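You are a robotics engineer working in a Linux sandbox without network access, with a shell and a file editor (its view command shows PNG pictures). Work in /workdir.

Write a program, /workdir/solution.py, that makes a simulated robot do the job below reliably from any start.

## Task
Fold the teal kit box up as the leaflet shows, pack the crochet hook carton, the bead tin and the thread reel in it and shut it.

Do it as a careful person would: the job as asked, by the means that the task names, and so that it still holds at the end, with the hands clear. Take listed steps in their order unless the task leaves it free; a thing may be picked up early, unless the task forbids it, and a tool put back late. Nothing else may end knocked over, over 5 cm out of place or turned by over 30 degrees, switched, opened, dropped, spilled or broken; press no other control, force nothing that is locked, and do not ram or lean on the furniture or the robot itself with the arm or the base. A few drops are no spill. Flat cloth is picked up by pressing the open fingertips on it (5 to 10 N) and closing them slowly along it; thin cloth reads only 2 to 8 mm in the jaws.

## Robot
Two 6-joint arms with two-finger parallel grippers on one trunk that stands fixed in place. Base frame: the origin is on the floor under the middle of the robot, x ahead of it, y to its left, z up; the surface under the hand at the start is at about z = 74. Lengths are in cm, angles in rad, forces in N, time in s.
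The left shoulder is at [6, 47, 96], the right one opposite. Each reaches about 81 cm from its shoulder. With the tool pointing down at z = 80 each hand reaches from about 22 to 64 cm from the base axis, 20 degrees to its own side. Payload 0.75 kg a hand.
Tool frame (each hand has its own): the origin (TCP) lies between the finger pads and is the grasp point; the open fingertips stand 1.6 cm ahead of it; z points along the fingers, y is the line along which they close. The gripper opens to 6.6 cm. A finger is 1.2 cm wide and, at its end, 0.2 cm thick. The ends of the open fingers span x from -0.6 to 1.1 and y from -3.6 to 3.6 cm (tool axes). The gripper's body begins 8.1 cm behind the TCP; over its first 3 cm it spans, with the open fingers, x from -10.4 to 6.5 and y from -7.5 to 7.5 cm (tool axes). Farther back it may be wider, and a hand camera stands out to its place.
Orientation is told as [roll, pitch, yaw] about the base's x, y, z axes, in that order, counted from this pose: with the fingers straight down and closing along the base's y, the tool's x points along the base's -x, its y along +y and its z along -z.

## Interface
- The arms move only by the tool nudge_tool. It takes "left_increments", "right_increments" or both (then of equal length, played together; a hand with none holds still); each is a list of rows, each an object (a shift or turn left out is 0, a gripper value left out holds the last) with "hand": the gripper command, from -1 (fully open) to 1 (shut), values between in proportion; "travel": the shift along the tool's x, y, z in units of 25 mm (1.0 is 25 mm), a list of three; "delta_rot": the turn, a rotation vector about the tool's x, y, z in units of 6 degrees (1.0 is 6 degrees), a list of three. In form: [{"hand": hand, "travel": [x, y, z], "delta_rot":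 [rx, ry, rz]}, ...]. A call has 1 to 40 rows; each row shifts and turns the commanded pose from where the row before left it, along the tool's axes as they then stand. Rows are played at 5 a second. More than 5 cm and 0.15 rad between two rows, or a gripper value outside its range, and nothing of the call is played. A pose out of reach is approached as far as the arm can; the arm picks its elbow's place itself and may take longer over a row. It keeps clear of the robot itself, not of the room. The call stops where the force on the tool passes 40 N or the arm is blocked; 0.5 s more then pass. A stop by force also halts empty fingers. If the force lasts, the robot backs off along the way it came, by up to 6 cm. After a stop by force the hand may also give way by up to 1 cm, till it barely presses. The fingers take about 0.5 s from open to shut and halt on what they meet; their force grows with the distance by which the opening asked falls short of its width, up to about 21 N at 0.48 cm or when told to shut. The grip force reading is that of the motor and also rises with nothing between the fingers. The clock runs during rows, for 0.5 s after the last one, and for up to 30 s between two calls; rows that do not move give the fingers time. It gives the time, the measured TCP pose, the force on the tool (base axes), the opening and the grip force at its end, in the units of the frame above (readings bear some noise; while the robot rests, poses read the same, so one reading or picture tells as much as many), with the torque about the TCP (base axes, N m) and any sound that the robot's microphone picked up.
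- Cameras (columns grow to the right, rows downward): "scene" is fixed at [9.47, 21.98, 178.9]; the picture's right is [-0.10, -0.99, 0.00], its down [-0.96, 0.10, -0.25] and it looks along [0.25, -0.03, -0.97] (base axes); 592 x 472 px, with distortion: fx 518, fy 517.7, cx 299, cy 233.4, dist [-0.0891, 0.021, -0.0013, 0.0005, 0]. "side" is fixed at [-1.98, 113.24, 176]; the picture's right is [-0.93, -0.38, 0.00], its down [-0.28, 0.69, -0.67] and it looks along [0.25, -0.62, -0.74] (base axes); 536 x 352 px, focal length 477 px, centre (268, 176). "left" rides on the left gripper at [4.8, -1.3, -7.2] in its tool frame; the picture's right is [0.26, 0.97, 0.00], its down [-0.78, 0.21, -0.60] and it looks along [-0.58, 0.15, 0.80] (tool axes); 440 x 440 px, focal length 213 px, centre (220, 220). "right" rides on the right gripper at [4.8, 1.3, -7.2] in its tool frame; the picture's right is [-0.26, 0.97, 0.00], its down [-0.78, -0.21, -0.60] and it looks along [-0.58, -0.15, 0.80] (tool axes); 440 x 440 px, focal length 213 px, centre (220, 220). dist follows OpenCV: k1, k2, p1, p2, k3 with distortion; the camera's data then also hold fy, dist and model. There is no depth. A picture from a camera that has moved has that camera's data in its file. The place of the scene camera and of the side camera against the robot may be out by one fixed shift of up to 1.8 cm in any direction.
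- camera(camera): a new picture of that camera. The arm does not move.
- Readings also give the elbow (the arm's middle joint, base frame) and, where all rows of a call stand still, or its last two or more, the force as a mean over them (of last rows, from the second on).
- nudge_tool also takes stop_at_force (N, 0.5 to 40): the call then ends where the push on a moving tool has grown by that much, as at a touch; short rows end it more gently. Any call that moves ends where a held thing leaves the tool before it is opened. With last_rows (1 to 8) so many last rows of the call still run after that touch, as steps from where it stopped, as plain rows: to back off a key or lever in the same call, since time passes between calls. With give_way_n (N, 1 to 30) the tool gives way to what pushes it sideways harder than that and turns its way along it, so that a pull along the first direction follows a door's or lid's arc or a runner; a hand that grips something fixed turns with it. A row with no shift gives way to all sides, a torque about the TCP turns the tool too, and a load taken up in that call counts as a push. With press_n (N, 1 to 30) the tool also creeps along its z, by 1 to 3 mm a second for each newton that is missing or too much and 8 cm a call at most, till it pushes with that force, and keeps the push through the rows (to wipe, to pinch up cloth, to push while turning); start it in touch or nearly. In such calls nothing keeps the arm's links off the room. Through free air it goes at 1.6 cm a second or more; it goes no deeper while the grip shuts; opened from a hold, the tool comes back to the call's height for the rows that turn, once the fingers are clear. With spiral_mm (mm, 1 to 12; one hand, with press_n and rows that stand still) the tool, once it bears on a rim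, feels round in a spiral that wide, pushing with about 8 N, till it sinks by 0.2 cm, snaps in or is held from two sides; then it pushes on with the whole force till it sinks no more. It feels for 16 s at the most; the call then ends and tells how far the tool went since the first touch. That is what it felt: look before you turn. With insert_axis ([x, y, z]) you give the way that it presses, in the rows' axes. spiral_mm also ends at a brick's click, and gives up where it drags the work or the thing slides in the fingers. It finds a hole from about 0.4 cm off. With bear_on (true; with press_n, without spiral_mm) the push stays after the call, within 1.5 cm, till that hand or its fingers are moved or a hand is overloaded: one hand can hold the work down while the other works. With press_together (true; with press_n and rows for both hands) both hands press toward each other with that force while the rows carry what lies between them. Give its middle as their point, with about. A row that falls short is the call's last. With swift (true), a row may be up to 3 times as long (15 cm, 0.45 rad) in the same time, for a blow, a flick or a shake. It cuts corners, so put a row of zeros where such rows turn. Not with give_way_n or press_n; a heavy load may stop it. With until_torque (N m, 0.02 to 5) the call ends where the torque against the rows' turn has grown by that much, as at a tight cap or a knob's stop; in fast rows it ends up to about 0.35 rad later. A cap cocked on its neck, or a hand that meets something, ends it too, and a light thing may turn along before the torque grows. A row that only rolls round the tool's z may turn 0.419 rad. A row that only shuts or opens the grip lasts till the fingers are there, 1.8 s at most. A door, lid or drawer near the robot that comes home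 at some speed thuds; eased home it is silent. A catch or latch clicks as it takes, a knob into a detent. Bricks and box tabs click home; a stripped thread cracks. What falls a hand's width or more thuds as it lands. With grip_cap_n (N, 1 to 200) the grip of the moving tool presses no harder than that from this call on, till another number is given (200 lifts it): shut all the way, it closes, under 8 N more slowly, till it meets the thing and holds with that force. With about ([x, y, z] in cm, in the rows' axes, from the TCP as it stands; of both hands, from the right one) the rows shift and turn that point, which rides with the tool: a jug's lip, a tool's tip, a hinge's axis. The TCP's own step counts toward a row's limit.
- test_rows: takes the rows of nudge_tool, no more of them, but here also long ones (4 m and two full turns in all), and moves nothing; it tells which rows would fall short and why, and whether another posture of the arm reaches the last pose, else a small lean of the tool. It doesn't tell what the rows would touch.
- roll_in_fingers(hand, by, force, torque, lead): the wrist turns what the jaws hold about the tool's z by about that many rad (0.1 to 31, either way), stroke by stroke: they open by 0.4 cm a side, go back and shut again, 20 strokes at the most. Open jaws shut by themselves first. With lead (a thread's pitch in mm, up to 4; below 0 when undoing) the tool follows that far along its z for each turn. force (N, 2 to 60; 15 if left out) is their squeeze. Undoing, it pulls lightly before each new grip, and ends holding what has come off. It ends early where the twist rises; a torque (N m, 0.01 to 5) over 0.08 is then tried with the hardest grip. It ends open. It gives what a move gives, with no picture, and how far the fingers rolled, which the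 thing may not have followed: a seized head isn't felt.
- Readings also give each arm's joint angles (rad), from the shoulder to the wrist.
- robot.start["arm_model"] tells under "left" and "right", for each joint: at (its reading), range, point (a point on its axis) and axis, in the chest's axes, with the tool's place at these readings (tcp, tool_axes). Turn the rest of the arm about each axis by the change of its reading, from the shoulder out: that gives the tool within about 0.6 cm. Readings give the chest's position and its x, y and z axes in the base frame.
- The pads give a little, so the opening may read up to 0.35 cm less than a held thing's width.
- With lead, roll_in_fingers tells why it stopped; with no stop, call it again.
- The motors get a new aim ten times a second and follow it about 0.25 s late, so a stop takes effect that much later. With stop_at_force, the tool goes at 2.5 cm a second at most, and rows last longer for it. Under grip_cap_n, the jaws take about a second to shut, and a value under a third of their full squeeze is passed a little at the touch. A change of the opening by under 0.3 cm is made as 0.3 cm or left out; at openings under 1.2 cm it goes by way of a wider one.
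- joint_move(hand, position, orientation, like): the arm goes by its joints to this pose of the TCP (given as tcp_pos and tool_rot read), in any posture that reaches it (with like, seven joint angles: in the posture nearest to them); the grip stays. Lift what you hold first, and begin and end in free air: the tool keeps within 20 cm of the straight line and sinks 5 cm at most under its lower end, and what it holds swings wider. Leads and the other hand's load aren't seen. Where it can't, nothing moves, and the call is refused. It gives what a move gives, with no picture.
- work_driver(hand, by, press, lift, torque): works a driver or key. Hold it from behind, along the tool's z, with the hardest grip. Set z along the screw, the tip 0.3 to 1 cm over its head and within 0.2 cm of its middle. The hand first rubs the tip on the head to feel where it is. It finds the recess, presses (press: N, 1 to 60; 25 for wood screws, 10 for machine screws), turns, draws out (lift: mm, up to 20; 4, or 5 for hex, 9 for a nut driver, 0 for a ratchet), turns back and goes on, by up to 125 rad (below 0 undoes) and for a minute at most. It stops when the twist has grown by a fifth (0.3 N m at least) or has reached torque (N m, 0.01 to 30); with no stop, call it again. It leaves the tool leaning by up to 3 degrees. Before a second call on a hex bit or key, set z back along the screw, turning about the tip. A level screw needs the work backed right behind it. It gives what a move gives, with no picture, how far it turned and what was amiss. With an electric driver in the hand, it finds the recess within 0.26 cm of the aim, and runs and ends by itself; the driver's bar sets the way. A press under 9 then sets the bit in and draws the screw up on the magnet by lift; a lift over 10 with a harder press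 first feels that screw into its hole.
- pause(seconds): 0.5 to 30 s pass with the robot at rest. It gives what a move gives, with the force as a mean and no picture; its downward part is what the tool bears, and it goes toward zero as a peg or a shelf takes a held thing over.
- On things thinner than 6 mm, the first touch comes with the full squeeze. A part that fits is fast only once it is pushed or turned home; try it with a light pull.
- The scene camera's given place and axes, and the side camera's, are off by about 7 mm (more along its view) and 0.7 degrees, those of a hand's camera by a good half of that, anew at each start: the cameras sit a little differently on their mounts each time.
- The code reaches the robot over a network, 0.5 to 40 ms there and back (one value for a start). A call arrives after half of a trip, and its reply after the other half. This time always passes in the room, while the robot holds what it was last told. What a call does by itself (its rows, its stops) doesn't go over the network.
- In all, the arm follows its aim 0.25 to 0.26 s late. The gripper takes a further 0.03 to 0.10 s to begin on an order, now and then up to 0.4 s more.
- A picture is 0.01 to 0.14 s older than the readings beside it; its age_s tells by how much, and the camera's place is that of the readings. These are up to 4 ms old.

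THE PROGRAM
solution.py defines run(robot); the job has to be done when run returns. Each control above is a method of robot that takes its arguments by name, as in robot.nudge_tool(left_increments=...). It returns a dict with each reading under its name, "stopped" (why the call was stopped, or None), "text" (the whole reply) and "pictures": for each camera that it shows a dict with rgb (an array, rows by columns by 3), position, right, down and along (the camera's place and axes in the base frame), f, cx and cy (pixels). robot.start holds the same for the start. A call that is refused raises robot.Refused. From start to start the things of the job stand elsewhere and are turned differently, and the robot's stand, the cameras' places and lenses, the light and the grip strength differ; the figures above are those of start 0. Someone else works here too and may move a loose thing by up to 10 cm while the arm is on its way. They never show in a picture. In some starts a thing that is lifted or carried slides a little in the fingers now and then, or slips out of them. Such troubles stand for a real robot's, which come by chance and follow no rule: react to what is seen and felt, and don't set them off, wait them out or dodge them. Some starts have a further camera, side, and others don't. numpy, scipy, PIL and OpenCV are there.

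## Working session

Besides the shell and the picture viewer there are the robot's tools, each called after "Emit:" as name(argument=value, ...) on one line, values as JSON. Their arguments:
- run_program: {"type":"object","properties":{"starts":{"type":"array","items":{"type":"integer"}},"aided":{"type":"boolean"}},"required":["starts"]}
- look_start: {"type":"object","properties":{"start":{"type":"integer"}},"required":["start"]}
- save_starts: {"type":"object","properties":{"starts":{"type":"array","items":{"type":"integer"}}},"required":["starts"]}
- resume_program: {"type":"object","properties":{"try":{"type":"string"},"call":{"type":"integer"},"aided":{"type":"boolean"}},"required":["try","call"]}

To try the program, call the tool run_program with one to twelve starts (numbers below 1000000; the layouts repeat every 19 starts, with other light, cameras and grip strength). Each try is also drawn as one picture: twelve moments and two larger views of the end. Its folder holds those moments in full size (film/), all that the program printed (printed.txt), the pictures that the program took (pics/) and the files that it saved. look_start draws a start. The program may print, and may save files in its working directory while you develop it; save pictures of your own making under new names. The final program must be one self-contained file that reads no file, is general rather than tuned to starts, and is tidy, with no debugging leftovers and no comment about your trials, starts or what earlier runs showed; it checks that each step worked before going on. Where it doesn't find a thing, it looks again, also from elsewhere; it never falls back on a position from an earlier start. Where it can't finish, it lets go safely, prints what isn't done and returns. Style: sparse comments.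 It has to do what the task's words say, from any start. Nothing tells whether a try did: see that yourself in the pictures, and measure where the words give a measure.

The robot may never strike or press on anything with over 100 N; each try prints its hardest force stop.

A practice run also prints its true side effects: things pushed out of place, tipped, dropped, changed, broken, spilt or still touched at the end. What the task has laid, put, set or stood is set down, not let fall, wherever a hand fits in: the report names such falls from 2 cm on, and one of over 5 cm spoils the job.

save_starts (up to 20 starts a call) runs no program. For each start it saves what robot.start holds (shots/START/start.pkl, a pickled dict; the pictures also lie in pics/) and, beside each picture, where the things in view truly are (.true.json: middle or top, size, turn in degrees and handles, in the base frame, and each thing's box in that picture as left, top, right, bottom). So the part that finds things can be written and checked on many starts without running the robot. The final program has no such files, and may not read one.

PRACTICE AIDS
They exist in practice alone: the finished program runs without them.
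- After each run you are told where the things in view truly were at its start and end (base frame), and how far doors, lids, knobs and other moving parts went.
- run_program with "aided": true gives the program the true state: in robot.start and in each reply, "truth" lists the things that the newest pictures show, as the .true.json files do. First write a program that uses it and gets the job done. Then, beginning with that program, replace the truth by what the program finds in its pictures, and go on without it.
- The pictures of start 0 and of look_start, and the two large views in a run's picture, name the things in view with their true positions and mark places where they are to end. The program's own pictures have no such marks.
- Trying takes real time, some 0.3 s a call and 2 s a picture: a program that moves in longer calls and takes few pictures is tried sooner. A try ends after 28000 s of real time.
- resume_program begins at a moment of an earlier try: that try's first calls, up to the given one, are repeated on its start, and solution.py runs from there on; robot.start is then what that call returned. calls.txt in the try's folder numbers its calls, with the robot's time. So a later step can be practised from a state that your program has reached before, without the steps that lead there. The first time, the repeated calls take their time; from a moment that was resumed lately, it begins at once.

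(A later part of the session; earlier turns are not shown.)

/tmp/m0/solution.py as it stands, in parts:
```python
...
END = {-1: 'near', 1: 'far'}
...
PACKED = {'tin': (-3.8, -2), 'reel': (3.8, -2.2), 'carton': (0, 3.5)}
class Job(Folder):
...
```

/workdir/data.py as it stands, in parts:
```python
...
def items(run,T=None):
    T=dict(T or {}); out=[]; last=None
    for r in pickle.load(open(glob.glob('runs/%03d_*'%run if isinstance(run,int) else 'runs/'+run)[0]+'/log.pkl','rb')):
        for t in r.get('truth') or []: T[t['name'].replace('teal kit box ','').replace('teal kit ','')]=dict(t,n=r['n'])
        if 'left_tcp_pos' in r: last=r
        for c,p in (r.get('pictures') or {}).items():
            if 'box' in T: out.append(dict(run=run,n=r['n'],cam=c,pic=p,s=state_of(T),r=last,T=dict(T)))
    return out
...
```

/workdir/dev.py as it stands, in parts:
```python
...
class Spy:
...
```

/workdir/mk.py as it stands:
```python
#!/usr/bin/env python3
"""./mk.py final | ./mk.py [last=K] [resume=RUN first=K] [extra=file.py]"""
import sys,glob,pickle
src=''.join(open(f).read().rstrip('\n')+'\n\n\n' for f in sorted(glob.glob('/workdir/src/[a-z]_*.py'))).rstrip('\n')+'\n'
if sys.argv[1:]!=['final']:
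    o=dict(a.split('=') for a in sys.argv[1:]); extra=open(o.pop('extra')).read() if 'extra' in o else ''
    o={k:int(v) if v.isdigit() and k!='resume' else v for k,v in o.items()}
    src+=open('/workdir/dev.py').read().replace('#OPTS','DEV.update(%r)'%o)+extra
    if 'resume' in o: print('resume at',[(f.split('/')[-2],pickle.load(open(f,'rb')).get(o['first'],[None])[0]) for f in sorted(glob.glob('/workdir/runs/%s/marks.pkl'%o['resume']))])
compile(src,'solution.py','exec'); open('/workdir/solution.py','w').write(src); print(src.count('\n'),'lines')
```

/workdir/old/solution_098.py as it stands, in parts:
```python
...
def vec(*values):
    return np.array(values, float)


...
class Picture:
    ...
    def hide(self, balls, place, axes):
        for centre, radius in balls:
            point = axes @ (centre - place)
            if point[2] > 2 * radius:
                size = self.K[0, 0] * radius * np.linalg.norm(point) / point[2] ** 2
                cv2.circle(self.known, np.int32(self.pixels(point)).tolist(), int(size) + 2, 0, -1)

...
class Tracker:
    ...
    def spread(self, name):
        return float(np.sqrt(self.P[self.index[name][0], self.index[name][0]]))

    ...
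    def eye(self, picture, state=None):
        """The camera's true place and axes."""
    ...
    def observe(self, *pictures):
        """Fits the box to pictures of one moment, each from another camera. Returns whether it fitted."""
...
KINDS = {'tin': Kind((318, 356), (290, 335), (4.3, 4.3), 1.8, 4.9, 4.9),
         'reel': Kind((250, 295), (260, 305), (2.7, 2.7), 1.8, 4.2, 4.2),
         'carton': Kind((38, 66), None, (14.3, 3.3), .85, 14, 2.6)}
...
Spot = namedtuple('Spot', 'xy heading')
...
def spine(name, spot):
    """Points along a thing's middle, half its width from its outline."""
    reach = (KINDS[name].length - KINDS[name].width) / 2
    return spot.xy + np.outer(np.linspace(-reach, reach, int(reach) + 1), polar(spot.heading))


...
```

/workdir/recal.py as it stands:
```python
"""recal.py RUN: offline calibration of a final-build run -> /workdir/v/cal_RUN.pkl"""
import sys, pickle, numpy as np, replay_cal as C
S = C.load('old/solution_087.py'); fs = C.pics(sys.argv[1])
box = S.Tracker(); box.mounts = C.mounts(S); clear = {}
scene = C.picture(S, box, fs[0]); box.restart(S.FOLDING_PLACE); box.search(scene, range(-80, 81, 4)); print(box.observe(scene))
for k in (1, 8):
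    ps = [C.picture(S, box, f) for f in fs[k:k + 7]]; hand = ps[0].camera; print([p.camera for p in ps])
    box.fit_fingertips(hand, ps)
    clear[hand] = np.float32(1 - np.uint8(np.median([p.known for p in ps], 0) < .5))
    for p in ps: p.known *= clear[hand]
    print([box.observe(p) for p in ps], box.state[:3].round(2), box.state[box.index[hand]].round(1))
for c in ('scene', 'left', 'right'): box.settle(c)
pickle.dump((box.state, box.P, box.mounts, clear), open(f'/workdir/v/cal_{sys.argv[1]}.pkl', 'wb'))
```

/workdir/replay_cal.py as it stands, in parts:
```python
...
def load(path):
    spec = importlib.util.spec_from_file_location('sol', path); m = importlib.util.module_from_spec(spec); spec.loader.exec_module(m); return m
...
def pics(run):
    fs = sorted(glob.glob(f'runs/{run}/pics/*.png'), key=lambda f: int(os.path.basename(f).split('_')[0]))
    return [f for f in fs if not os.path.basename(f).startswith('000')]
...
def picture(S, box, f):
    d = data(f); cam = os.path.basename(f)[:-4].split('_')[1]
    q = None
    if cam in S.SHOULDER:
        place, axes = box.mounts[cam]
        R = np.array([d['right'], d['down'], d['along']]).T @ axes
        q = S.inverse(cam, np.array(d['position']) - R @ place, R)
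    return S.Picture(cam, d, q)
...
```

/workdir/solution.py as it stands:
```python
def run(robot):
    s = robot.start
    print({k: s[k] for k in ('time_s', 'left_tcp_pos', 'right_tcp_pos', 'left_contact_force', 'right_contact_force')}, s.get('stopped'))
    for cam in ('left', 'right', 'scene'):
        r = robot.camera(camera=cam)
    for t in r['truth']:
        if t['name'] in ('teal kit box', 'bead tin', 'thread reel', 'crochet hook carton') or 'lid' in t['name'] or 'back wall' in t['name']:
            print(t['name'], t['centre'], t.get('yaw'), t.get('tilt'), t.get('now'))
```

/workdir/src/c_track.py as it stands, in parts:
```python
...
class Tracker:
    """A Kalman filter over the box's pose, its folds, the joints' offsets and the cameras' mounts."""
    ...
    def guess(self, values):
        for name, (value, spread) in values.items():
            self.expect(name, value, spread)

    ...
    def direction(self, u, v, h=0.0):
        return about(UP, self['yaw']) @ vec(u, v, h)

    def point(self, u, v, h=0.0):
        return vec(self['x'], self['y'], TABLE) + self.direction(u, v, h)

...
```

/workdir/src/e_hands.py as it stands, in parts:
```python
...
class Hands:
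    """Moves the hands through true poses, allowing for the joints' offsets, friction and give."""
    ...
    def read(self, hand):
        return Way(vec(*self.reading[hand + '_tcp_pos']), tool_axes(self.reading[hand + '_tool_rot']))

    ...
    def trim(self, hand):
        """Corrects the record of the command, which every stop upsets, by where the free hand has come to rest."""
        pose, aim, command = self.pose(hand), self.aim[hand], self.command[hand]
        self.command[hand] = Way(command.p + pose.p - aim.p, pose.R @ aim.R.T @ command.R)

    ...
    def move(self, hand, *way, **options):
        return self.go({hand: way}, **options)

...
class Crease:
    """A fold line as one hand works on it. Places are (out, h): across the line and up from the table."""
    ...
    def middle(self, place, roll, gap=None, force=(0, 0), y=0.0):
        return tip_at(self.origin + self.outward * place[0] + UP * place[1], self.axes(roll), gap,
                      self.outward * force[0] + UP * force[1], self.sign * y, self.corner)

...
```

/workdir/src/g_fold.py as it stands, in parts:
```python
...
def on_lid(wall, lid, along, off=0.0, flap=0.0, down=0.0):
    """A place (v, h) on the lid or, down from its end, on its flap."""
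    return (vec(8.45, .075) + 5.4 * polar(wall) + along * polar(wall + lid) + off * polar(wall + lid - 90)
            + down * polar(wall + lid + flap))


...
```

```bash
cd /workdir && (nohup python3 recal.py 098_start162 > /tmp/recal162.txt 2>&1 &) ; cat replay_cal.py; cat src/d_items.py
```

```text
"""replay_cal.py RUN [first] [sol]: replays the calibration fits of a run offline."""
import sys, json, glob, os, pickle, importlib.util, numpy as np, cv2
from PIL import Image
def load(path):
    spec = importlib.util.spec_from_file_location('sol', path); m = importlib.util.module_from_spec(spec); spec.loader.exec_module(m); return m
def data(f):
    d = json.load(open(f[:-4] + '.json')); d['rgb'] = np.array(Image.open(f).convert('RGB')); return d
def pics(run):
    fs = sorted(glob.glob(f'runs/{run}/pics/*.png'), key=lambda f: int(os.path.basename(f).split('_')[0]))
    return [f for f in fs if not os.path.basename(f).startswith('000')]
def mounts(S):
    st = pickle.load(open('shots/128/start.pkl', 'rb'))
    out = {}
    for hand in S.SHOULDER:
        d = st['pictures'][hand]; p = S.vec(*st[hand + '_tcp_pos']); R = S.tool_axes(st[hand + '_tool_rot'])
        out[hand] = R.T @ (d['position'] - p), np.array([d['right'], d['down'], d['along']]) @ R
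    return out
def picture(S, box, f):
    d = data(f); cam = os.path.basename(f)[:-4].split('_')[1]
    q = None
    if cam in S.SHOULDER:
        place, axes = box.mounts[cam]
        R = np.array([d['right'], d['down'], d['along']]).T @ axes
        q = S.inverse(cam, np.array(d['position']) - R @ place, R)
    return S.Picture(cam, d, q)
if __name__ == '__main__':
    S = load(sys.argv[3] if len(sys.argv) > 3 else 'solution.py')
    fs = pics(sys.argv[1])[int(sys.argv[2]):]
    box = S.Tracker(); box.mounts = mounts(S)
    misfit = S.Fit.misfit; tiles = []
    def noisy(self):
        m = misfit(self); print('   misfit', m.round(3))
        p = self.pictures[0]; model = p.render(*self.view(0, self.z))
        im = p.rgb[..., ::-1].copy(); t = np.uint8(np.dstack([p.teal * 255 * p.known + 60 * (1 - p.known)] * 3))
        for i in (im, t): cv2.drawContours(i, cv2.findContours(np.uint8(model > .5), cv2.RETR_LIST, cv2.CHAIN_APPROX_NONE)[0], -1, (0, 0, 255), 1)
        tiles.append(np.vstack([cv2.resize(i, (330, 330)) for i in (im, t)]))
        return m
    S.Fit.misfit = noisy
    scene = picture(S, box, fs[0]); box.restart(S.FOLDING_PLACE); box.search(scene, range(-80, 81, 4)); print(box.observe(scene), box.state[:3])
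    ps = [picture(S, box, f) for f in fs[1:8]]; hand = ps[0].camera
    box.fit_fingertips(hand, ps)
    clear = np.float32(1 - np.uint8(np.median([p.known for p in ps], 0) < .5))
    for p in ps:
        p.known *= clear
        print(box.observe(p), box.state[:3].round(2), box.state[box.index[hand]].round(1))
    while len(tiles) % 4: tiles.append(tiles[0] * 0)
    cv2.imwrite('/tmp/m.png', np.vstack([np.hstack(tiles[i:i + 4]) for i in range(0, len(tiles), 4)]))
# ---------------------------------------------------------------- the things to pack

# the coloured part's hues, those that glare bleaches it to, its size and its height; the thing's length and width
Kind = namedtuple('Kind', 'hues bleached size level length width')
KINDS = {'tin': Kind((318, 356), (290, 335), (4.3, 4.3), 1.8, 4.9, 4.9),
         'reel': Kind((250, 295), (260, 305), (2.7, 2.7), 1.8, 4.2, 4.2),
         'carton': Kind((38, 66), None, (14.3, 3.3), .85, 14, 2.6)}
THICKNESS = 1.75
Spot = namedtuple('Spot', 'xy heading')


def sightings(name, picture, eye):
    """Patches of the thing's colour and size that stand out from their ground, as (misfit, spot), best first."""
    kind, plan, found = KINDS[name], Plan((14, -46), (76, 60), 6), []
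    hsv = cv2.cvtColor(np.float32(cv2.GaussianBlur(picture.rgb, (0, 0), .6)), cv2.COLOR_RGB2HSV)

    def coloured(shades, share=1.0, slack=0):
        image = np.max([cv2.inRange(hsv, (low - slack, share * saturation, brightness), (high + slack, 1, 256))
                        for (low, high), saturation, brightness in shades], 0)
        return np.uint8(plan.of(picture, image, *eye, kind.level) > 127)

    passes = [([(kind.hues, least, 35)], bridged) for least, bridged in ((.23, 7), (.38, 7), (.23, 1), (.3, 3))]
    if kind.bleached:
        passes += [([(kind.hues, .23, 35), (kind.bleached, .11, 235), (kind.bleached, least, 250)], 7) for least in (.11, .03)]
    for shades, bridged in passes:
        faint, patches = coloured(shades, .65, 10), cv2.morphologyEx(coloured(shades), cv2.MORPH_CLOSE, disc(bridged))
        for contour in cv2.findContours(patches, cv2.RETR_EXTERNAL, cv2.CHAIN_APPROX_NONE)[0]:
            points = np.float32(contour[:, 0, ::-1] / plan.per_cm + plan.low)
            middle, sides, heading = cv2.minAreaRect(points)
            if min(sides) < 1.2 or cv2.contourArea(points) < .55 * np.prod(sides):
                continue
            misfit = np.hypot(*np.log((np.sort(sides)[::-1] + .2) / kind.size) * (1, .4 if name == 'carton' else 1))
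            rim, inside = (cv2.drawContours(np.zeros_like(faint), [contour], 0, 1, width) for width in (20, -1))
            if misfit < .45 and faint[(rim > 0) & (cv2.dilate(inside, disc(11)) == 0)].mean() < .35:
                found.append((misfit, Spot(vec(*middle), heading + 90 * (sides[1] > sides[0]))))
    return sorted(found, key=lambda sighting: sighting[0])


def spine(name, spot):
    """Points along a thing's middle, half its width from its outline."""
    reach = (KINDS[name].length - KINDS[name].width) / 2
    return spot.xy + np.outer(np.linspace(-reach, reach, int(reach) + 1), polar(spot.heading))


def underside(name, spot, grasp):
    """The rim of a thing's underside in the axes of the hand that takes it."""
    rim = [vec(*(xy + KINDS[name].width / 2 * polar(a)), TABLE) for xy in spine(name, spot) for a in range(0, 360, 45)]
    return (np.array(rim) - grasp.p) @ grasp.R


def room(points, name, spot):
    """The least distance from points on the table to a thing."""
    return np.linalg.norm(points[:, None] - spine(name, spot), axis=2).min() - KINDS[name].width / 2


def grip_axes(heading, tilt):
    """Tool axes with level jaws that close across the heading."""
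    return about(UP, heading) @ frame(vec(sin(tilt), 0, -cos(tilt)), vec(0, 1, 0))


def hand_points(gap):
    """Points on the outside of the fingers and on the underside of the gripper, in tool axes."""
    points = [(.25 + a * wide, side * (gap / 2 + b * thick), z) for side in (-1, 1) for a in (-1, 0, 1) for b in (0, 1)
              for z, wide, thick in ((1.6, .6, .2), (0, 1.2, .9), (-1.6, 1.8, 1.6), (-3.4, 2.5, 2.3))]
    for xs, ys, z in (((-2.8, 2.3), (-7.7, -4, 0, 4, 7.7), -7), ((-10.5, -8, -5.5), (-2.3, 0, 2.3), -9.6),
                      ((4.4, 6.6), (-2.3, 0, 2.3), -6.4), ((-8, 4), (-2.3, 2.3), -15)):
        points += [(x, y, z) for x in xs for y in ys]
    return np.array(points)


class Relief(Plan):
    """How high the box, the other things and the robot's platform stand, with a narrow and with a wide berth."""

    def __init__(self, box, others):
        super().__init__(per_cm=4)
        heights = np.float32(16 * (self.xy[..., 0] < 19.6))
        shapes = [(box.point(0, 0)[:2] + corners[:, :2] @ about(UP, box['yaw'])[:2, :2].T, corners[:, 2].max(), .3)
                  for corners in box.corners() if corners[:, 2].max() > 1]
        shapes += [(spine(name, spot)[[0, -1]], 1.9, KINDS[name].width) for name, spot in others]
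        for points, height, width in sorted(shapes, key=lambda shape: shape[1]):
            cells = self.cells(points)[:, ::-1].copy()
            cv2.fillConvexPoly(heights, cells, height)
            cv2.polylines(heights, [cells], True, height, int(width * self.per_cm))
        self.layers = [cv2.dilate(heights, disc(size)) for size in (3, 9)]

    def crowding(self, points):
        cells, h = tuple(self.cells(points[:, :2]).T), points[:, 2] - TABLE
        return sum(weight * ((layer[cells] > 0) & (h < layer[cells] + more)).any()
                   for layer, more, weight in zip(self.layers, (0, .8), (1.5, .4)))


def grips(hand, name, here, there, relief):
    """How well a hand can take a thing here and set it down there, and its axes for both."""
    def rate(spot, R):
        ways = [tip_at(vec(*spot.xy, TABLE + h), R) for h in (.5, 7)]
        points = ways[0].p + hand_points(KINDS[name].width + (1.7 if spot is here else 1)) @ R.T
        return min(margin(hand, ways), .5) - relief.crowding(points) + .05 * R[:, 0] @ unit((SHOULDER[hand] - ways[0].p) * FLAT)

    def best(spot, tilt):
        headings = spot.heading + np.arange(0, 360, 180 if name == 'carton' else 22.5)
        return max(((rate(spot, R), R) for R in (grip_axes(h, tilt) for h in headings)), key=lambda pair: pair[0])

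    options = []
    for tilt in (0, 10, -10, 20, -20, 30, -30, 40):
        taking, setting = best(here, tilt), best(there, tilt)
        options.append((taking[0] + setting[0] - 1 - .008 * abs(tilt), taking[1], setting[1]))
    return max(options, key=lambda option: option[0])
```

Emit:
resume_program(try="098_start162", call=619, aided=true)

```text
start 162: the program ran to its end; ended at 1017 s after 3 calls; force stops 0; side effects: kit box lid is still touched; kb tin is still touched; kb hook is still touched; kit box roll is still touched; picture: runs/100_start162/film.png
truly, at the start (base frame, cm): teal kit box middle [47.3, 21.6, 74.1], turned 9.0 degrees; crochet hook carton middle [46.5, -18.3, 74.8], turned -16.0 degrees; teal kit box inside top [47.3, 21.7, 74.2], turned 9.0 degrees; bead tin middle [31.2, -8.3, 74.9], turned -99.0 degrees; thread reel middle [49.9, -4.6, 74.9], turned -127.0 degrees; teal kit box left front ear middle [37.9, 8.8, 74.1], turned to -0.0 degrees (shut 90.0, open 0.0); teal kit box left side middle [36.1, 19.8, 74.1], turned to -0.0 degrees (shut 90.0, open 0.0); teal kit box front wall middle [49.1, 10.6, 74.1], turned to -0.0 degrees (shut 90.0, open 0.0); teal kit box wall top middle [49.5, 7.7, 74.1], turned to -0.0 degrees (shut 90.0, open 0.0); teal kit box inner wall middle [50.0, 4.8, 74.1], turned to -0.0 degrees (shut 90.0, open 0.0); teal kit box left back ear middle [34.4, 30.8, 74.1], turned to 0.0 degrees (shut 90.0, open 0.0); teal kit box back wall middle [45.5, 32.6, 74.1], turned to -0.0 degrees (shut 90.0, open 0.0); teal kit box right front ear middle [60.2, 12.4, 74.1], turned to -0.0 degrees (shut 90.0, open 0.0); teal kit box right side middle [58.5, 23.4, 74.1], turned to -0.0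 degrees (shut 90.0, open 0.0); teal kit box left lid wing middle [33.5, 42.0, 74.1], turned to 0.0 degrees (shut 90.0, open 0.0); teal kit box right back ear middle [56.7, 34.3, 74.1], turned to 0.0 degrees (shut 90.0, open 0.0)
truly, at the end (base frame, cm): teal kit box middle [39.8, -4.9, 76.3], turned -11.0 degrees; crochet hook carton middle [39.2, -5.9, 77.0], turned -18.0 degrees; teal kit box inside top [39.8, -4.8, 76.5], turned -11.0 degrees; bead tin middle [35.4, -9.5, 75.9], turned -158.0 degrees; thread reel middle [42.3, -11.3, 75.8], turned -113.0 degrees; teal kit box back wall middle [41.2, 2.4, 81.2], turned to 90.7 degrees (shut 90.0, open 0.0); teal kit box wall top middle [37.9, -14.0, 79.3], turned to 95.1 degrees (shut 90.0, open 0.0); teal kit box front wall middle [38.0, -13.6, 76.7], turned to 90.5 degrees (shut 90.0, open 0.0); teal kit box left back ear middle [35.4, 3.0, 81.0], turned to 97.4 degrees (shut 90.0, open 0.0); teal kit box lid middle [40.2, -2.7, 90.6], turned to 17.2 degrees (shut 90.0, open 0.0); teal kit box left side middle [31.2, -3.9, 79.0], turned to 89.8 degrees (shut 90.0, open 0.0); teal kit box right back ear middle [46.7, 0.7, 81.0], turned to 97.4 degrees (shut 90.0, open 0.0); teal kit box right side middle [48.1, -7.3, 79.0], turned to 89.8 degrees (shut 90.0, open 0.0); teal kit box left lid wing middle [31.7, -3.1, 89.7], turned to 91.3 degrees (shut 90.0, open 0.0); teal kit box right lid wing middle [47.8, -6.3, 89.7], turned to 92.3 degrees (shut 90.0, open 0.0); teal kit box lid flap middle [38.9, -9.2, 96.6], turned to 75.8 degrees (shut 90.0, open 0.0)
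truly, parts that move: teal kit box left front ear turns from 90 (shut) to 0 (open) degrees: -0 at the start, -0 to -0 on the way, -0 at the end; teal kit box left side turns from 90 (shut) to 0 (open) degrees: -0 at the start, -0 to 89.8 on the way, 89.8 at the end; teal kit box front wall turns from 90 (shut) to 0 (open) degrees: -0 at the start, -0 to 90.6 on the way, 90.5 at the end; teal kit box wall top turns from 90 (shut) to 0 (open) degrees: -0 at the start, -0 to 96.2 on the way, 95.1 at the end; teal kit box inner wall turns from 90 (shut) to 0 (open) degrees: -0 at the start, -0 to 84.2 on the way, 84.2 at the end; teal kit box left back ear turns from 90 (shut) to 0 (open) degrees: 0 at the start, 0 to 97.4 on the way, 97.4 at the end; teal kit box back wall turns from 90 (shut) to 0 (open) degrees: -0 at the start, -0 to 90.7 on the way, 90.7 at the end; teal kit box right front ear turns from 90 (shut) to 0 (open) degrees: -0 at the start, -0 to -0 on the way, -0 at the end
{'time_s': 1016.8, 'left_tcp_pos': [39.61, 3.57, 85.07], 'right_tcp_pos': [37.15, -8.29, 78.8], 'left_contact_force': [-10.5, 15.0, 6.5], 'right_contact_force': [3.1, -1.9, 8.2]} None
teal kit box [39.8, -4.9, 76.3] -11.0 16 None
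crochet hook carton [39.2, -5.9, 77.0] -18.0 16 None
bead tin [35.4, -9.5, 75.9] -158.0 15 None
thread reel [42.3, -11.3, 75.8] -113.0 16 None
teal kit box back wall [41.2, 2.4, 81.2] None None 90.7
teal kit box lid [40.2, -2.7, 90.6] None None 17.2
teal kit box left lid wing [31.7, -3.1, 89.7] None None 91.3
teal kit box right lid wing [47.8, -6.3, 89.7] None None 92.3
teal kit box lid flap [38.9, -9.2, 96.6] None None 75.8
```

```bash
cd /workdir && ls runs/100_start162/pics runs/099_start162/pics; sed -n 1,24p src/g_fold.py; sed -n 300,332p src/g_fold.py; cat /tmp/recal162.txt; python3 - <<'E'
import glob,cv2,numpy as np
rows=[]
for r in ('099','100'):
    fs=sorted(glob.glob(f'runs/{r}_start162/pics/*.png'))[-3:]
    ims=[]
    for f in fs:
        im=cv2.imread(f)
        if 'scene' in f: im=im[60:280,200:420]
        ims.append(cv2.resize(im,(600,600),interpolation=cv2.INTER_CUBIC))
    rows.append(np.hstack(ims))
im=np.vstack(rows).astype(np.float32)/255
cv2.imwrite('/tmp/m.png',np.uint8(255*im**.75))
E
```

```text
runs/099_start162/pics:
675_left.json
675_left.png
676_right.json
676_right.png
677_scene.json
677_scene.png

runs/100_start162/pics:
676_left.json
676_left.png
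677_right.json
677_right.png
678_scene.json
678_scene.png
# ---------------------------------------------------------------- folding

# a point of the crease, the way the flap lies from it, its length, and how far inside a finger may stand
Flap = namedtuple('Flap', 'u v outward length depth')
FLAPS = {'near side': Flap(-8.6, 1, (-1, 0), 5.4, 4.3), 'far side': Flap(8.6, 2, (1, 0), 5.4, 4.3),
         'near wing': Flap(-8.25, 23.5, (-1, 0), 4.75, 3.8), 'far wing': Flap(8.25, 23.5, (1, 0), 4.75, 3.8),
         'inner': Flap(-2, -14.1, (0, -1), 5.5, 4.3), 'flap': Flap(0, 30.1, (0, 1), 4.65, 3.8)}


def on_front(wall, bend, along):
    """A place on the inner wall, seen from the front crease, for given angles of the front and the inner wall."""
    return (vec(0, .075) + 5.41 * polar(wall) + .49 * polar(wall + bend / 2) + along * polar(wall + bend)
            + .075 * polar(wall + bend - 90))


def on_lid(wall, lid, along, off=0.0, flap=0.0, down=0.0):
    """A place (v, h) on the lid or, down from its end, on its flap."""
    return (vec(8.45, .075) + 5.4 * polar(wall) + along * polar(wall + lid) + off * polar(wall + lid - 90)
            + down * polar(wall + lid + flap))


class Folder(Bench):
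    """Creases the card. It springs back, so every fold is overbent and then measured."""

    def sweep_ear(self, end):
        """Pushes a back ear round with the shut fingers."""
        box, hands = self.box, self.hands
        R = leaning('left', box.point(6 * end, 8), 12)

        def at(fold, h=3.2):
            return tip_at(box.point(end * (8.6 - 4 * sin(fold)), 8.22 + 4 * cos(fold), h), R, 0)

        first = box[END[end] + ' back ear'] - 28
        hands.travel('left', at(first, 7))
        hands.move('left', *map(at, np.linspace(first, 147, 12)), *[at(147)] * 10, *map(at, np.linspace(147, 65, 5)), at(65, 8))

    def fold_back_ears(self):
        box = self.box
        self.hands.stow('left')
        self.bear_on_front()
        box.jostle()
        for end in END:
            box.loosen(END[end] + ' back ear', 6)
        self.inspect('left', 0, 9)
        for end in (1, -1):
            name = END[end] + ' back ear'
            for _ in range(4):
                if box[name] > 80:
                    break
                self.sweep_ear(end)
                box.jostle()
                box.expect(name, 65, 35)
                self.inspect('left', 4 * end, 9, folds=[name])
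            else:
                raise Setback(f'the {name} does not stay in')
        self.leave_front()

True
['left', 'left', 'left', 'left', 'left', 'left', 'left']
[True, True, True, True, True, True, True] [47.38 21.42  8.94] [-0.2  0.3 -0.5  0.1  0.1  1.3  0.1 -0.3 -0.5 -0.2 -0.1 -0.1]
['right', 'right', 'right', 'right', 'right', 'right', 'right']
[True, True, True, True, True, True, True] [47.45 21.5   9.13] [-0.9  0.1  0.2  1.7  0.1 -0.4  0.1 -0.3 -0.4  0.1 -0.  -0. ]
```

View /tmp/m.png

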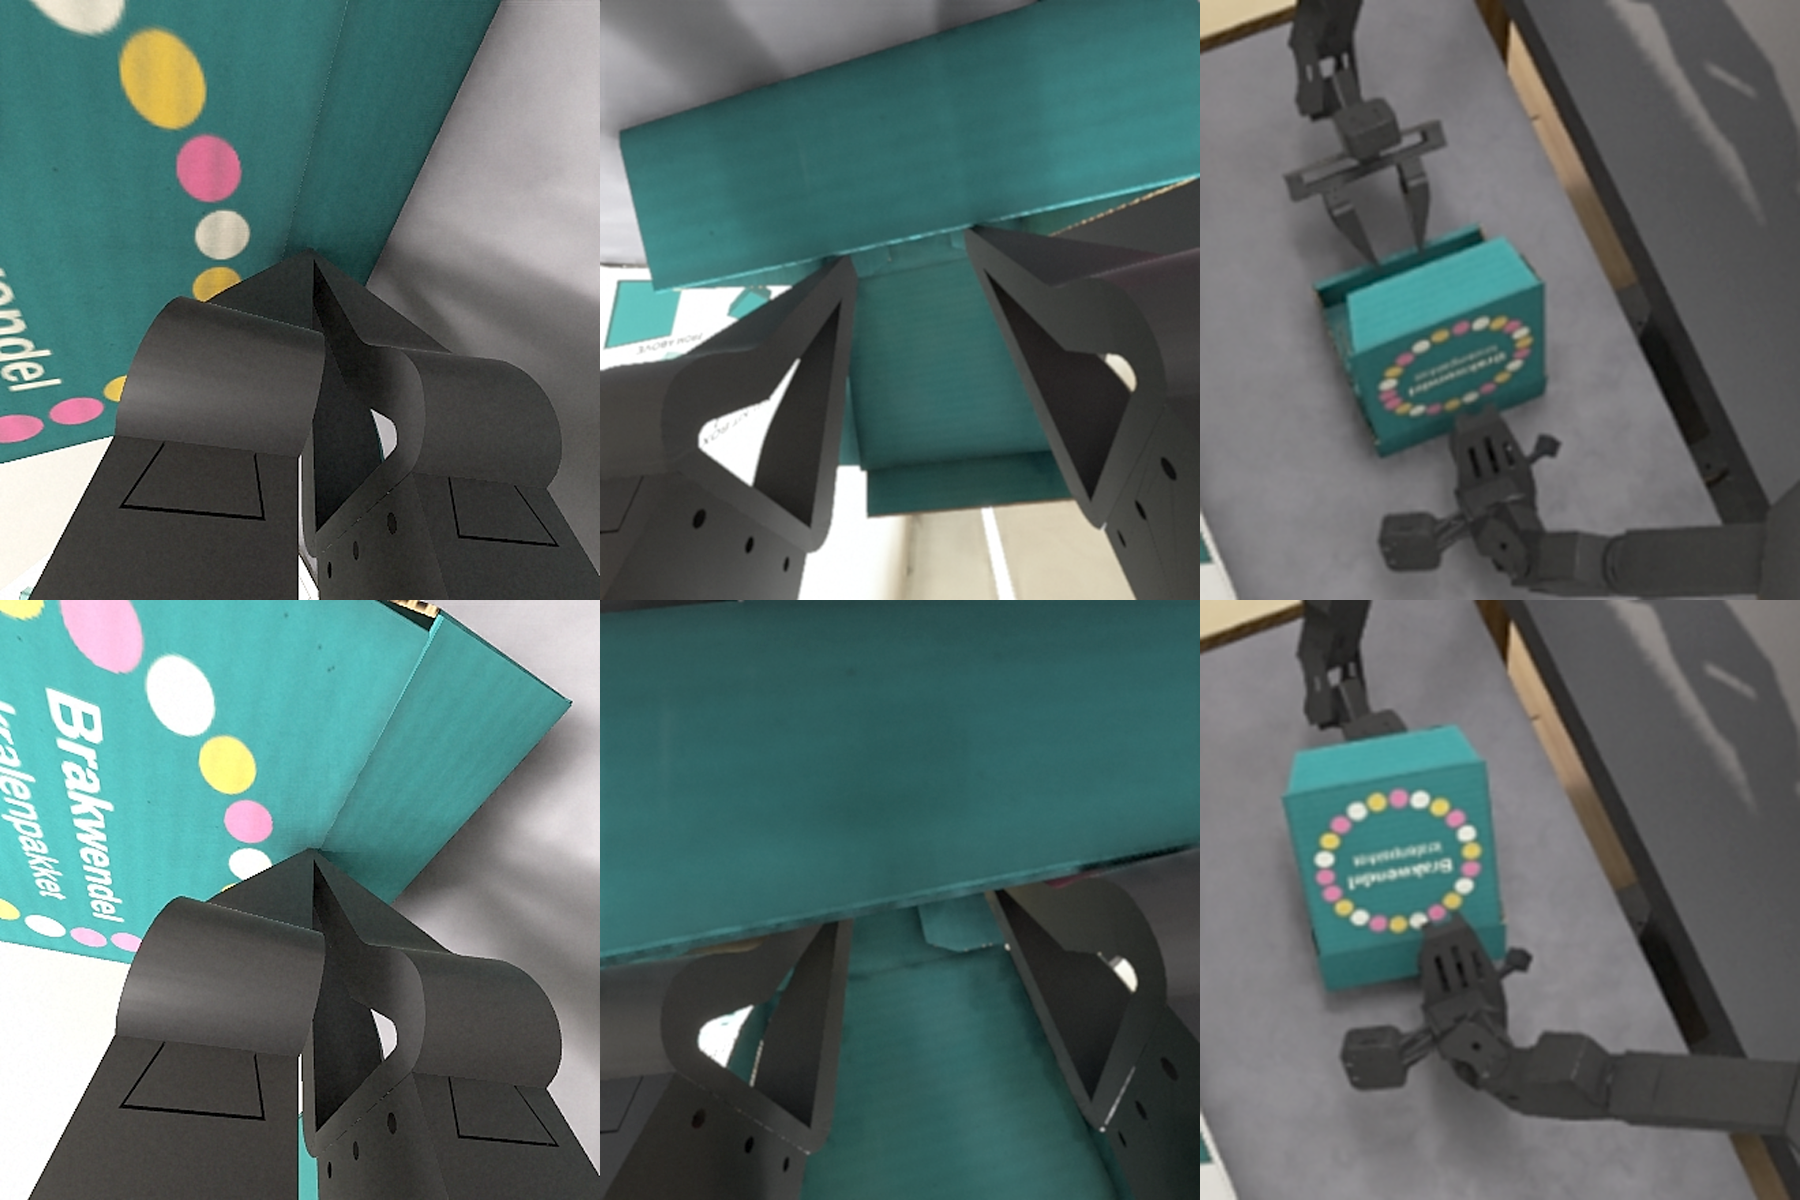

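```bash
cd /workdir
cat > x_lid_lib.py <<'E'


def restore(robot, cal='098_start162'):
    global SPY
    SPY = Spy(robot); SPY.marks = {}; SPY.summary = []; SPY.trouble = []; job = SPY.job = Job.__new__(Job)
    B = job.box = Tracker(); B.state, B.P, B.mounts, clear = pickle.load(open(f'/workdir/v/cal_{cal}.pkl', 'rb'))
    H = job.hands = Hands(SPY, B); H.clear = clear; job.set_down = set(PACKED); job.surveys = 1
    walls = [END[end] + part for end in END for part in (' side', ' front ear', ' back ear', ' wing')]
    B.guess({'front': (90, 1), 'top': (93, 1), 'inner': (87, 1), **{name: (90, 1) for name in walls}, 'flap': (76, 2)})
    return job, H, B


def truth(job, *cameras):
    for camera in cameras or ('scene',):
        job.hands.picture(camera)
    return SPY.T


def finish():
    open('trace.txt', 'w').write('\n'.join(SPY.text) + '\n')
E
cat > x_snag.py <<'E'
exec(open('/workdir/x_lid_lib.py').read())
def run(robot):
    job, H, B = restore(robot)
    def sync():
        T = truth(job); b = T['box']
        B.guess({'x': (b['centre'][0] + .1, .2), 'y': (b['centre'][1] - .1, .2), 'yaw': (b['yaw'], .5), 'back': (60, 1), 'lid': (10, 1)})
        return T
    def behind(wall, lid, along, dv=0, lean=55):
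        crease = Crease('left', B.point(0, dv), B.direction(0, 1))
        return crease.middle(on_lid(wall, lid, along, .2), -lean, 0)
    sync()
    H.move('left', behind(75, 0, -.7), behind(58, 10, 4), behind(50, 14, 8, 1.5), behind(50, 14, 8, 3), behind(50, 14, 8, 3)); H.trim('left')
    try:
        for k, (variant, dv) in enumerate([(v, d) for d in (0, -.15, 0, .15, -.3, -.15, -.3, -.45) for v in ('old', 'new')]):
            sync()
            if variant == 'old':
                first = [behind(wall, 0, -.7, dv) for wall in (66, 78, 88)]; second = [behind(88, 18, .3, dv), behind(89, 23, 2, dv), behind(89.5, 26, 2.8, dv)]
            else:
                first = [behind(wall, 12, 1.5, dv) for wall in (66, 78, 88)]; second = [behind(89, 23, 2, dv), behind(89.5, 26, 2.8, dv)]
            H.move('left', behind(50, 14, 8, dv), behind(58, 10, 4, dv), *first, step=1.2)
            T = truth(job); a = 'wall %.1f lid %.0f F%.0f tilt %s' % (T['back']['now'], T['lid']['now'], H.reading['left_contact_force'][1], T['box']['tilt'])
            H.move('left', *second, step=.8)
            T = truth(job)
            print(variant, dv, a, '-> wall %.1f lid %.0f F%.0f tilt %s' % (T['back']['now'], T['lid']['now'], H.reading['left_contact_force'][1], T['box']['tilt']), T['box']['centre'][:2], T['box']['yaw'], 'rz %.1f' % H.reading['right_tcp_pos'][2])
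            if T['box']['tilt'] > 2:
                H.move('left', *second[-2::-1], first[-1], first[-2], step=.8)
            H.move('left', behind(58, 10, 4), behind(50, 14, 8, 1.5), behind(50, 14, 8, 3), behind(50, 14, 8, 3)); H.trim('left')
    except Exception:
        print(traceback.format_exc()[-600:])
    finish()
E
./mk.py extra=x_snag.py
```

```text
2040 lines
```

Emit:
resume_program(try="098_start162", call=618, aided=true)

```text
start 162: the program ran to its end; ended at 1129 s after 98 calls; force stops 0; side effects: kit box roll is still touched; kit box lid is still touched; picture: runs/101_start162/film.png
truly, at the start (base frame, cm): teal kit box middle [47.3, 21.6, 74.1], turned 9.0 degrees; crochet hook carton middle [46.5, -18.3, 74.8], turned -16.0 degrees; teal kit box inside top [47.3, 21.7, 74.2], turned 9.0 degrees; bead tin middle [31.2, -8.3, 74.9], turned -99.0 degrees; thread reel middle [49.9, -4.6, 74.9], turned -127.0 degrees; teal kit box left front ear middle [37.9, 8.8, 74.1], turned to -0.0 degrees (shut 90.0, open 0.0); teal kit box left side middle [36.1, 19.8, 74.1], turned to -0.0 degrees (shut 90.0, open 0.0); teal kit box front wall middle [49.1, 10.6, 74.1], turned to -0.0 degrees (shut 90.0, open 0.0); teal kit box wall top middle [49.5, 7.7, 74.1], turned to -0.0 degrees (shut 90.0, open 0.0); teal kit box inner wall middle [50.0, 4.8, 74.1], turned to -0.0 degrees (shut 90.0, open 0.0); teal kit box left back ear middle [34.4, 30.8, 74.1], turned to 0.0 degrees (shut 90.0, open 0.0); teal kit box back wall middle [45.5, 32.6, 74.1], turned to -0.0 degrees (shut 90.0, open 0.0); teal kit box right front ear middle [60.2, 12.4, 74.1], turned to -0.0 degrees (shut 90.0, open 0.0); teal kit box right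 side middle [58.5, 23.4, 74.1], turned to -0.0 degrees (shut 90.0, open 0.0); teal kit box left lid wing middle [33.5, 42.0, 74.1], turned to 0.0 degrees (shut 90.0, open 0.0); teal kit box right back ear middle [56.7, 34.3, 74.1], turned to 0.0 degrees (shut 90.0, open 0.0)
truly, at the end (base frame, cm): teal kit box middle [38.8, -0.1, 74.1], turned 0.0 degrees; crochet hook carton middle [38.5, 3.2, 75.0], turned 0.0 degrees; teal kit box inside top [38.8, 0.0, 74.2], turned 0.0 degrees; bead tin middle [35.3, -2.4, 75.1], turned -146.0 degrees; thread reel middle [42.5, -2.4, 75.1], turned -105.0 degrees; teal kit box wall top middle [38.7, -8.3, 79.5], turned to 96.2 degrees (shut 90.0, open 0.0); teal kit box lid middle [38.9, 16.9, 84.5], turned to 10.9 degrees (shut 90.0, open 0.0); teal kit box front wall middle [38.7, -8.5, 76.8], turned to 90.4 degrees (shut 90.0, open 0.0); teal kit box inner wall middle [38.7, -8.1, 76.8], turned to 84.1 degrees (shut 90.0, open 0.0); teal kit box lid flap middle [38.9, 20.1, 92.9], turned to 74.8 degrees (shut 90.0, open 0.0); teal kit box right lid wing middle [47.1, 15.3, 86.0], turned to 92.2 degrees (shut 90.0, open 0.0); teal kit box left lid wing middle [30.7, 15.5, 86.0], turned to 91.2 degrees (shut 90.0, open 0.0); teal kit box left side middle [30.2, 0.0, 76.8], turned to 89.7 degrees (shut 90.0, open 0.0); teal kit box right side middle [47.4, -0.1, 76.8], turned to 89.7 degrees (shut 90.0, open 0.0); teal kit box back wall middle [38.9, 10.3, 76.0], turned to 43.9 degrees (shut 90.0, open 0.0); teal kit box right back ear middle [44.6, 8.1, 76.8], turned to 90.4 degrees (shut 90.0, open 0.0)
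truly, parts that move: teal kit box left front ear turns from 90 (shut) to 0 (open) degrees: -0 at the start, -0 to -0 on the way, -0 at the end; teal kit box left side turns from 90 (shut) to 0 (open) degrees: -0 at the start, -0 to 89.8 on the way, 89.7 at the end; teal kit box front wall turns from 90 (shut) to 0 (open) degrees: -0 at the start, -0 to 90.6 on the way, 90.4 at the end; teal kit box wall top turns from 90 (shut) to 0 (open) degrees: -0 at the start, -0 to 96.3 on the way, 96.2 at the end; teal kit box inner wall turns from 90 (shut) to 0 (open) degrees: -0 at the start, -0 to 84.2 on the way, 84.1 at the end; teal kit box left back ear turns from 90 (shut) to 0 (open) degrees: 0 at the start, 0 to 90.4 on the way, 90.4 at the end; teal kit box back wall turns from 90 (shut) to 0 (open) degrees: -0 at the start, -0 to 90.5 on the way, 43.9 at the end; teal kit box right front ear turns from 90 (shut) to 0 (open) degrees: -0 at the start, -0 to -0 on the way, -0 at the end
old 0 wall 89.8 lid 9 F7 tilt 0 -> wall 90.5 lid 22 F3 tilt 0 [38.8, -0.2] 0.0 rz 80.8
new 0 wall 87.8 lid 12 F7 tilt 0 -> wall 90.5 lid 20 F2 tilt 0 [38.8, -0.2] 0.0 rz 80.8
old -0.15 wall 90.1 lid 8 F8 tilt 0 -> wall 90.5 lid 24 F4 tilt 0 [38.8, -0.1] 0.0 rz 80.8
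new -0.15 wall 88.0 lid 12 F7 tilt 0 -> wall 90.5 lid 22 F2 tilt 0 [38.8, -0.1] 0.0 rz 80.8
old 0 wall 89.1 lid 10 F8 tilt 0 -> wall 90.5 lid 20 F2 tilt 0 [38.8, -0.1] 0.0 rz 80.8
new 0 wall 88.9 lid 12 F6 tilt 0 -> wall 90.5 lid 23 F2 tilt 0 [38.8, -0.1] 0.0 rz 80.8
old 0.15 wall 87.1 lid 10 F7 tilt 0 -> wall 90.4 lid 18 F1 tilt 0 [38.8, -0.1] 0.0 rz 80.8
new 0.15 wall 87.2 lid 12 F6 tilt 0 -> wall 90.5 lid 18 F3 tilt 0 [38.8, -0.1] 0.0 rz 80.8
old -0.3 wall 90.4 lid 9 F9 tilt 0 -> wall 90.5 lid 27 F4 tilt 0 [38.8, -0.1] 0.0 rz 80.7
new -0.3 wall 90.4 lid 14 F7 tilt 0 -> wall 90.5 lid 27 F4 tilt 0 [38.8, -0.1] 0.0 rz 80.8
old -0.15 wall 90.4 lid 9 F8 tilt 0 -> wall 90.5 lid 24 F3 tilt 0 [38.8, -0.1] 0.0 rz 80.7
new -0.15 wall 89.4 lid 12 F7 tilt 0 -> wall 90.5 lid 23 F2 tilt 0 [38.8, -0.1] 0.0 rz 80.7
old -0.3 wall 90.4 lid 10 F8 tilt 0 -> wall 90.5 lid 26 F4 tilt 0 [38.8, -0.1] 0.0 rz 80.7
new -0.3 wall 90.4 lid 13 F7 tilt 0 -> wall 90.5 lid 26 F4 tilt 0 [38.8, -0.1] 0.0 rz 80.7
old -0.45 wall 90.5 lid 10 F12 tilt 0 -> wall 90.5 lid 28 F3 tilt 0 [38.8, -0.1] 0.0 rz 80.7
new -0.45 wall 90.5 lid 18 F8 tilt 0 -> wall 90.5 lid 29 F4 tilt 0 [38.8, -0.1] 0.0 rz 80.7
```

```bash
cd /workdir && cat > t_lid3.py <<'E'
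import sys, pickle, os, copy, subprocess, numpy as np, replay_cal as C
from multiprocessing import Pool
END = {152: (40.4, -2.2, 1), 153: (38.4, -.6, 0), 154: (40.3, -.4, 0), 155: (38.9, -.6, 0), 156: (39.2, -.3, 0), 157: (39.5, -.2, 2), 158: (38, -1, -1), 159: (38, -1.7, 1), 160: (38.9, -1.4, 0), 161: (39.6, -.7, 0),
 162: (39.3, -8.9, -7), 163: (40, -1.9, 1), 164: (39.7, -1.4, 1), 165: (38.2, -.9, 0), 166: (39.4, -1.1, 0), 167: (38.9, -1.2, 0), 168: (39.4, -.1, 2), 169: (39.4, -1.6, 0), 170: (39, -.3, 1), 171: (39.5, -2.2, -1), 172: (38.5, -.6, -1), 173: (40.1, -.1, 0)}
G = [{'back': (88, 2), 'lid': (90, 6), 'flap': (86, 4)}, {'back': (88, 3), 'lid': (62, 8), 'flap': (77, 8)},
     {'back': (16, 7), 'lid': (7, 7), 'flap': (78, 7)}, {'back': (45, 12), 'lid': (36, 12), 'flap': (77, 8)}]
def one(k):
    run = f'{"097" if k < 162 else "098"}_start{k}'
    if not os.path.exists(f'v/cal_{run}.pkl'): subprocess.run(['python3', 'recal.py', run], capture_output=True)
    fs = C.pics(run); pairs = [(a, b) for a, b in zip(fs, fs[1:]) if 'scene' in a and 'right' in b][-2:]
    S = C.load('old/solution_098.py'); B = S.Tracker(); B.state, B.P, B.mounts, clear = pickle.load(open(f'v/cal_{run}.pkl', 'rb')); x, y, yaw = END[k]
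    walls = [e + p for e in ('near', 'far') for p in (' side', ' front ear', ' back ear', ' wing')]
    B.guess({'front': (90, 1), 'top': (93, 1), 'inner': (87, 1), **{n: (90, 1) for n in walls}, 'x': (x, 1.3), 'y': (y, 1.3), 'yaw': (yaw, 2.5)})
    things = {'carton': S.Spot(B.point(0, 3.5)[:2], yaw), 'tin': S.Spot(B.point(-3.8, -2)[:2], 0), 'reel': S.Spot(B.point(3.8, -2.2)[:2], 0)}
    line = []
    for pair in pairs:
        ps = [C.picture(S, B, f) for f in pair]; ps[1].known *= clear['right']; fits = []
        for p in ps: p.hide([(S.vec(*xy, 75), S.KINDS[n].width / 2 + .5) for n, s in things.items() for xy in S.spine(n, s)], *B.eye(p))
        for i, g in enumerate(G):
            t = copy.deepcopy(B); t.guess(g)
            if t.observe(*ps): fits.append((t.cost, i, t['back'], t['lid'], 180 - t['back'] - t['lid'], t.spread('lid')))
        line.append('%d:%.0f/%.0f ajar %.1f ~%.1f' % min(fits)[1:] if fits else 'none')
    return f'{k} ' + ' | '.join(line)
if __name__ == '__main__':
    with Pool(os.cpu_count()) as p: print('\n'.join(p.map(one, END)))
E
nproc; time OMP_NUM_THREADS=1 python3 t_lid3.py
```

```text
2
152 0:88/93 ajar -0.5 ~6.0 | 0:88/91 ajar 0.8 ~3.7
153 0:88/89 ajar 2.3 ~3.1 | 0:88/89 ajar 2.8 ~2.7
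154 0:88/91 ajar 1.1 ~4.0 | 0:88/92 ajar 0.4 ~4.5
155 0:88/91 ajar 1.0 ~3.7 | 0:88/91 ajar 0.6 ~4.9
156 0:88/91 ajar 1.1 ~3.8 | 0:88/91 ajar 1.2 ~3.6
157 0:88/91 ajar 0.5 ~3.8 | 0:88/91 ajar 0.6 ~4.0
158 0:89/90 ajar 1.5 ~3.6 | 0:88/90 ajar 1.7 ~3.2
159 0:88/90 ajar 2.2 ~6.0 | 0:88/90 ajar 1.5 ~3.0
160 0:88/91 ajar 1.1 ~3.6 | 0:88/92 ajar 0.2 ~4.6
161 0:88/92 ajar 0.5 ~4.1 | 0:88/91 ajar 0.5 ~5.1
162 0:88/90 ajar 1.8 ~3.3 | 0:88/90 ajar 2.3 ~2.6
163 0:88/91 ajar 1.5 ~3.2 | 0:88/91 ajar 1.4 ~3.1
164 0:88/91 ajar 1.2 ~4.0 | 0:88/91 ajar 1.0 ~3.6
165 0:87/92 ajar 1.0 ~3.9 | 0:87/92 ajar 0.8 ~4.0
166 0:88/92 ajar 0.2 ~4.0 | 0:88/90 ajar 1.5 ~5.0
167 0:88/91 ajar 0.3 ~4.8 | 0:88/91 ajar 0.7 ~5.3
168 0:88/91 ajar 0.8 ~3.5 | 0:88/91 ajar 0.7 ~3.4
169 0:88/92 ajar -0.2 ~6.0 | 0:88/92 ajar -0.1 ~6.0
170 0:87/91 ajar 1.5 ~3.4 | 0:87/91 ajar 1.2 ~3.8
171 0:88/91 ajar 1.5 ~3.3 | 0:88/91 ajar 1.4 ~3.5
172 0:88/91 ajar 1.6 ~3.4 | 0:88/90 ajar 1.9 ~3.0
173 0:87/92 ajar 1.3 ~3.6 | 0:87/92 ajar 1.1 ~4.1
real	1m7.271s
user	1m55.448s
sys	0m1.433s
```

```bash
cd /workdir && for f in $(ls runs/0[5-9]*/trace.txt); do grep -A4 "^ *[0-9]* press_lid" $f | grep "\. press_lid" | head -1 | sed "s|^|$(basename $(dirname $f)) |"; done | awk '{print $1,$6,$7,$8,$10}' | tr -d '()' > /tmp/press.txt; wc -l /tmp/press.txt; awk '{print $4}' /tmp/press.txt | sort -n | tr '\n' ' '; echo; sort -k4 -n /tmp/press.txt | tail -8
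```

```text
58 /tmp/press.txt
3.93 4.92 5.05 5.10 5.11 5.12 5.14 5.17 5.17 5.18 5.18 5.19 5.19 5.19 5.20 5.20 5.21 5.22 5.22 5.22 5.22 5.24 5.25 5.25 5.26 5.26 5.26 5.26 5.28 5.29 5.30 5.30 5.31 5.31 5.31 5.31 5.32 5.32 5.32 5.32 5.32 5.33 5.35 5.35 5.35 5.36 5.36 5.38 5.39 5.39 5.41 5.41 5.42 5.43 5.43 5.46 5.47 5.51 
060_start39 0.01 -4.64 5.41 F[1,
066_start80 -0.03 -4.61 5.41 F[6,
066_start79 -0.01 -4.60 5.42 F[3,
065_start70 -0.16 -4.61 5.43 F[3,
065_start73 -0.06 -4.70 5.43 F[0,
060_start51 0.13 -4.58 5.46 F[-3,
072_start108 -0.12 -4.62 5.47 F[6,
064_start55 -0.09 -4.58 5.51 F[-2,
```

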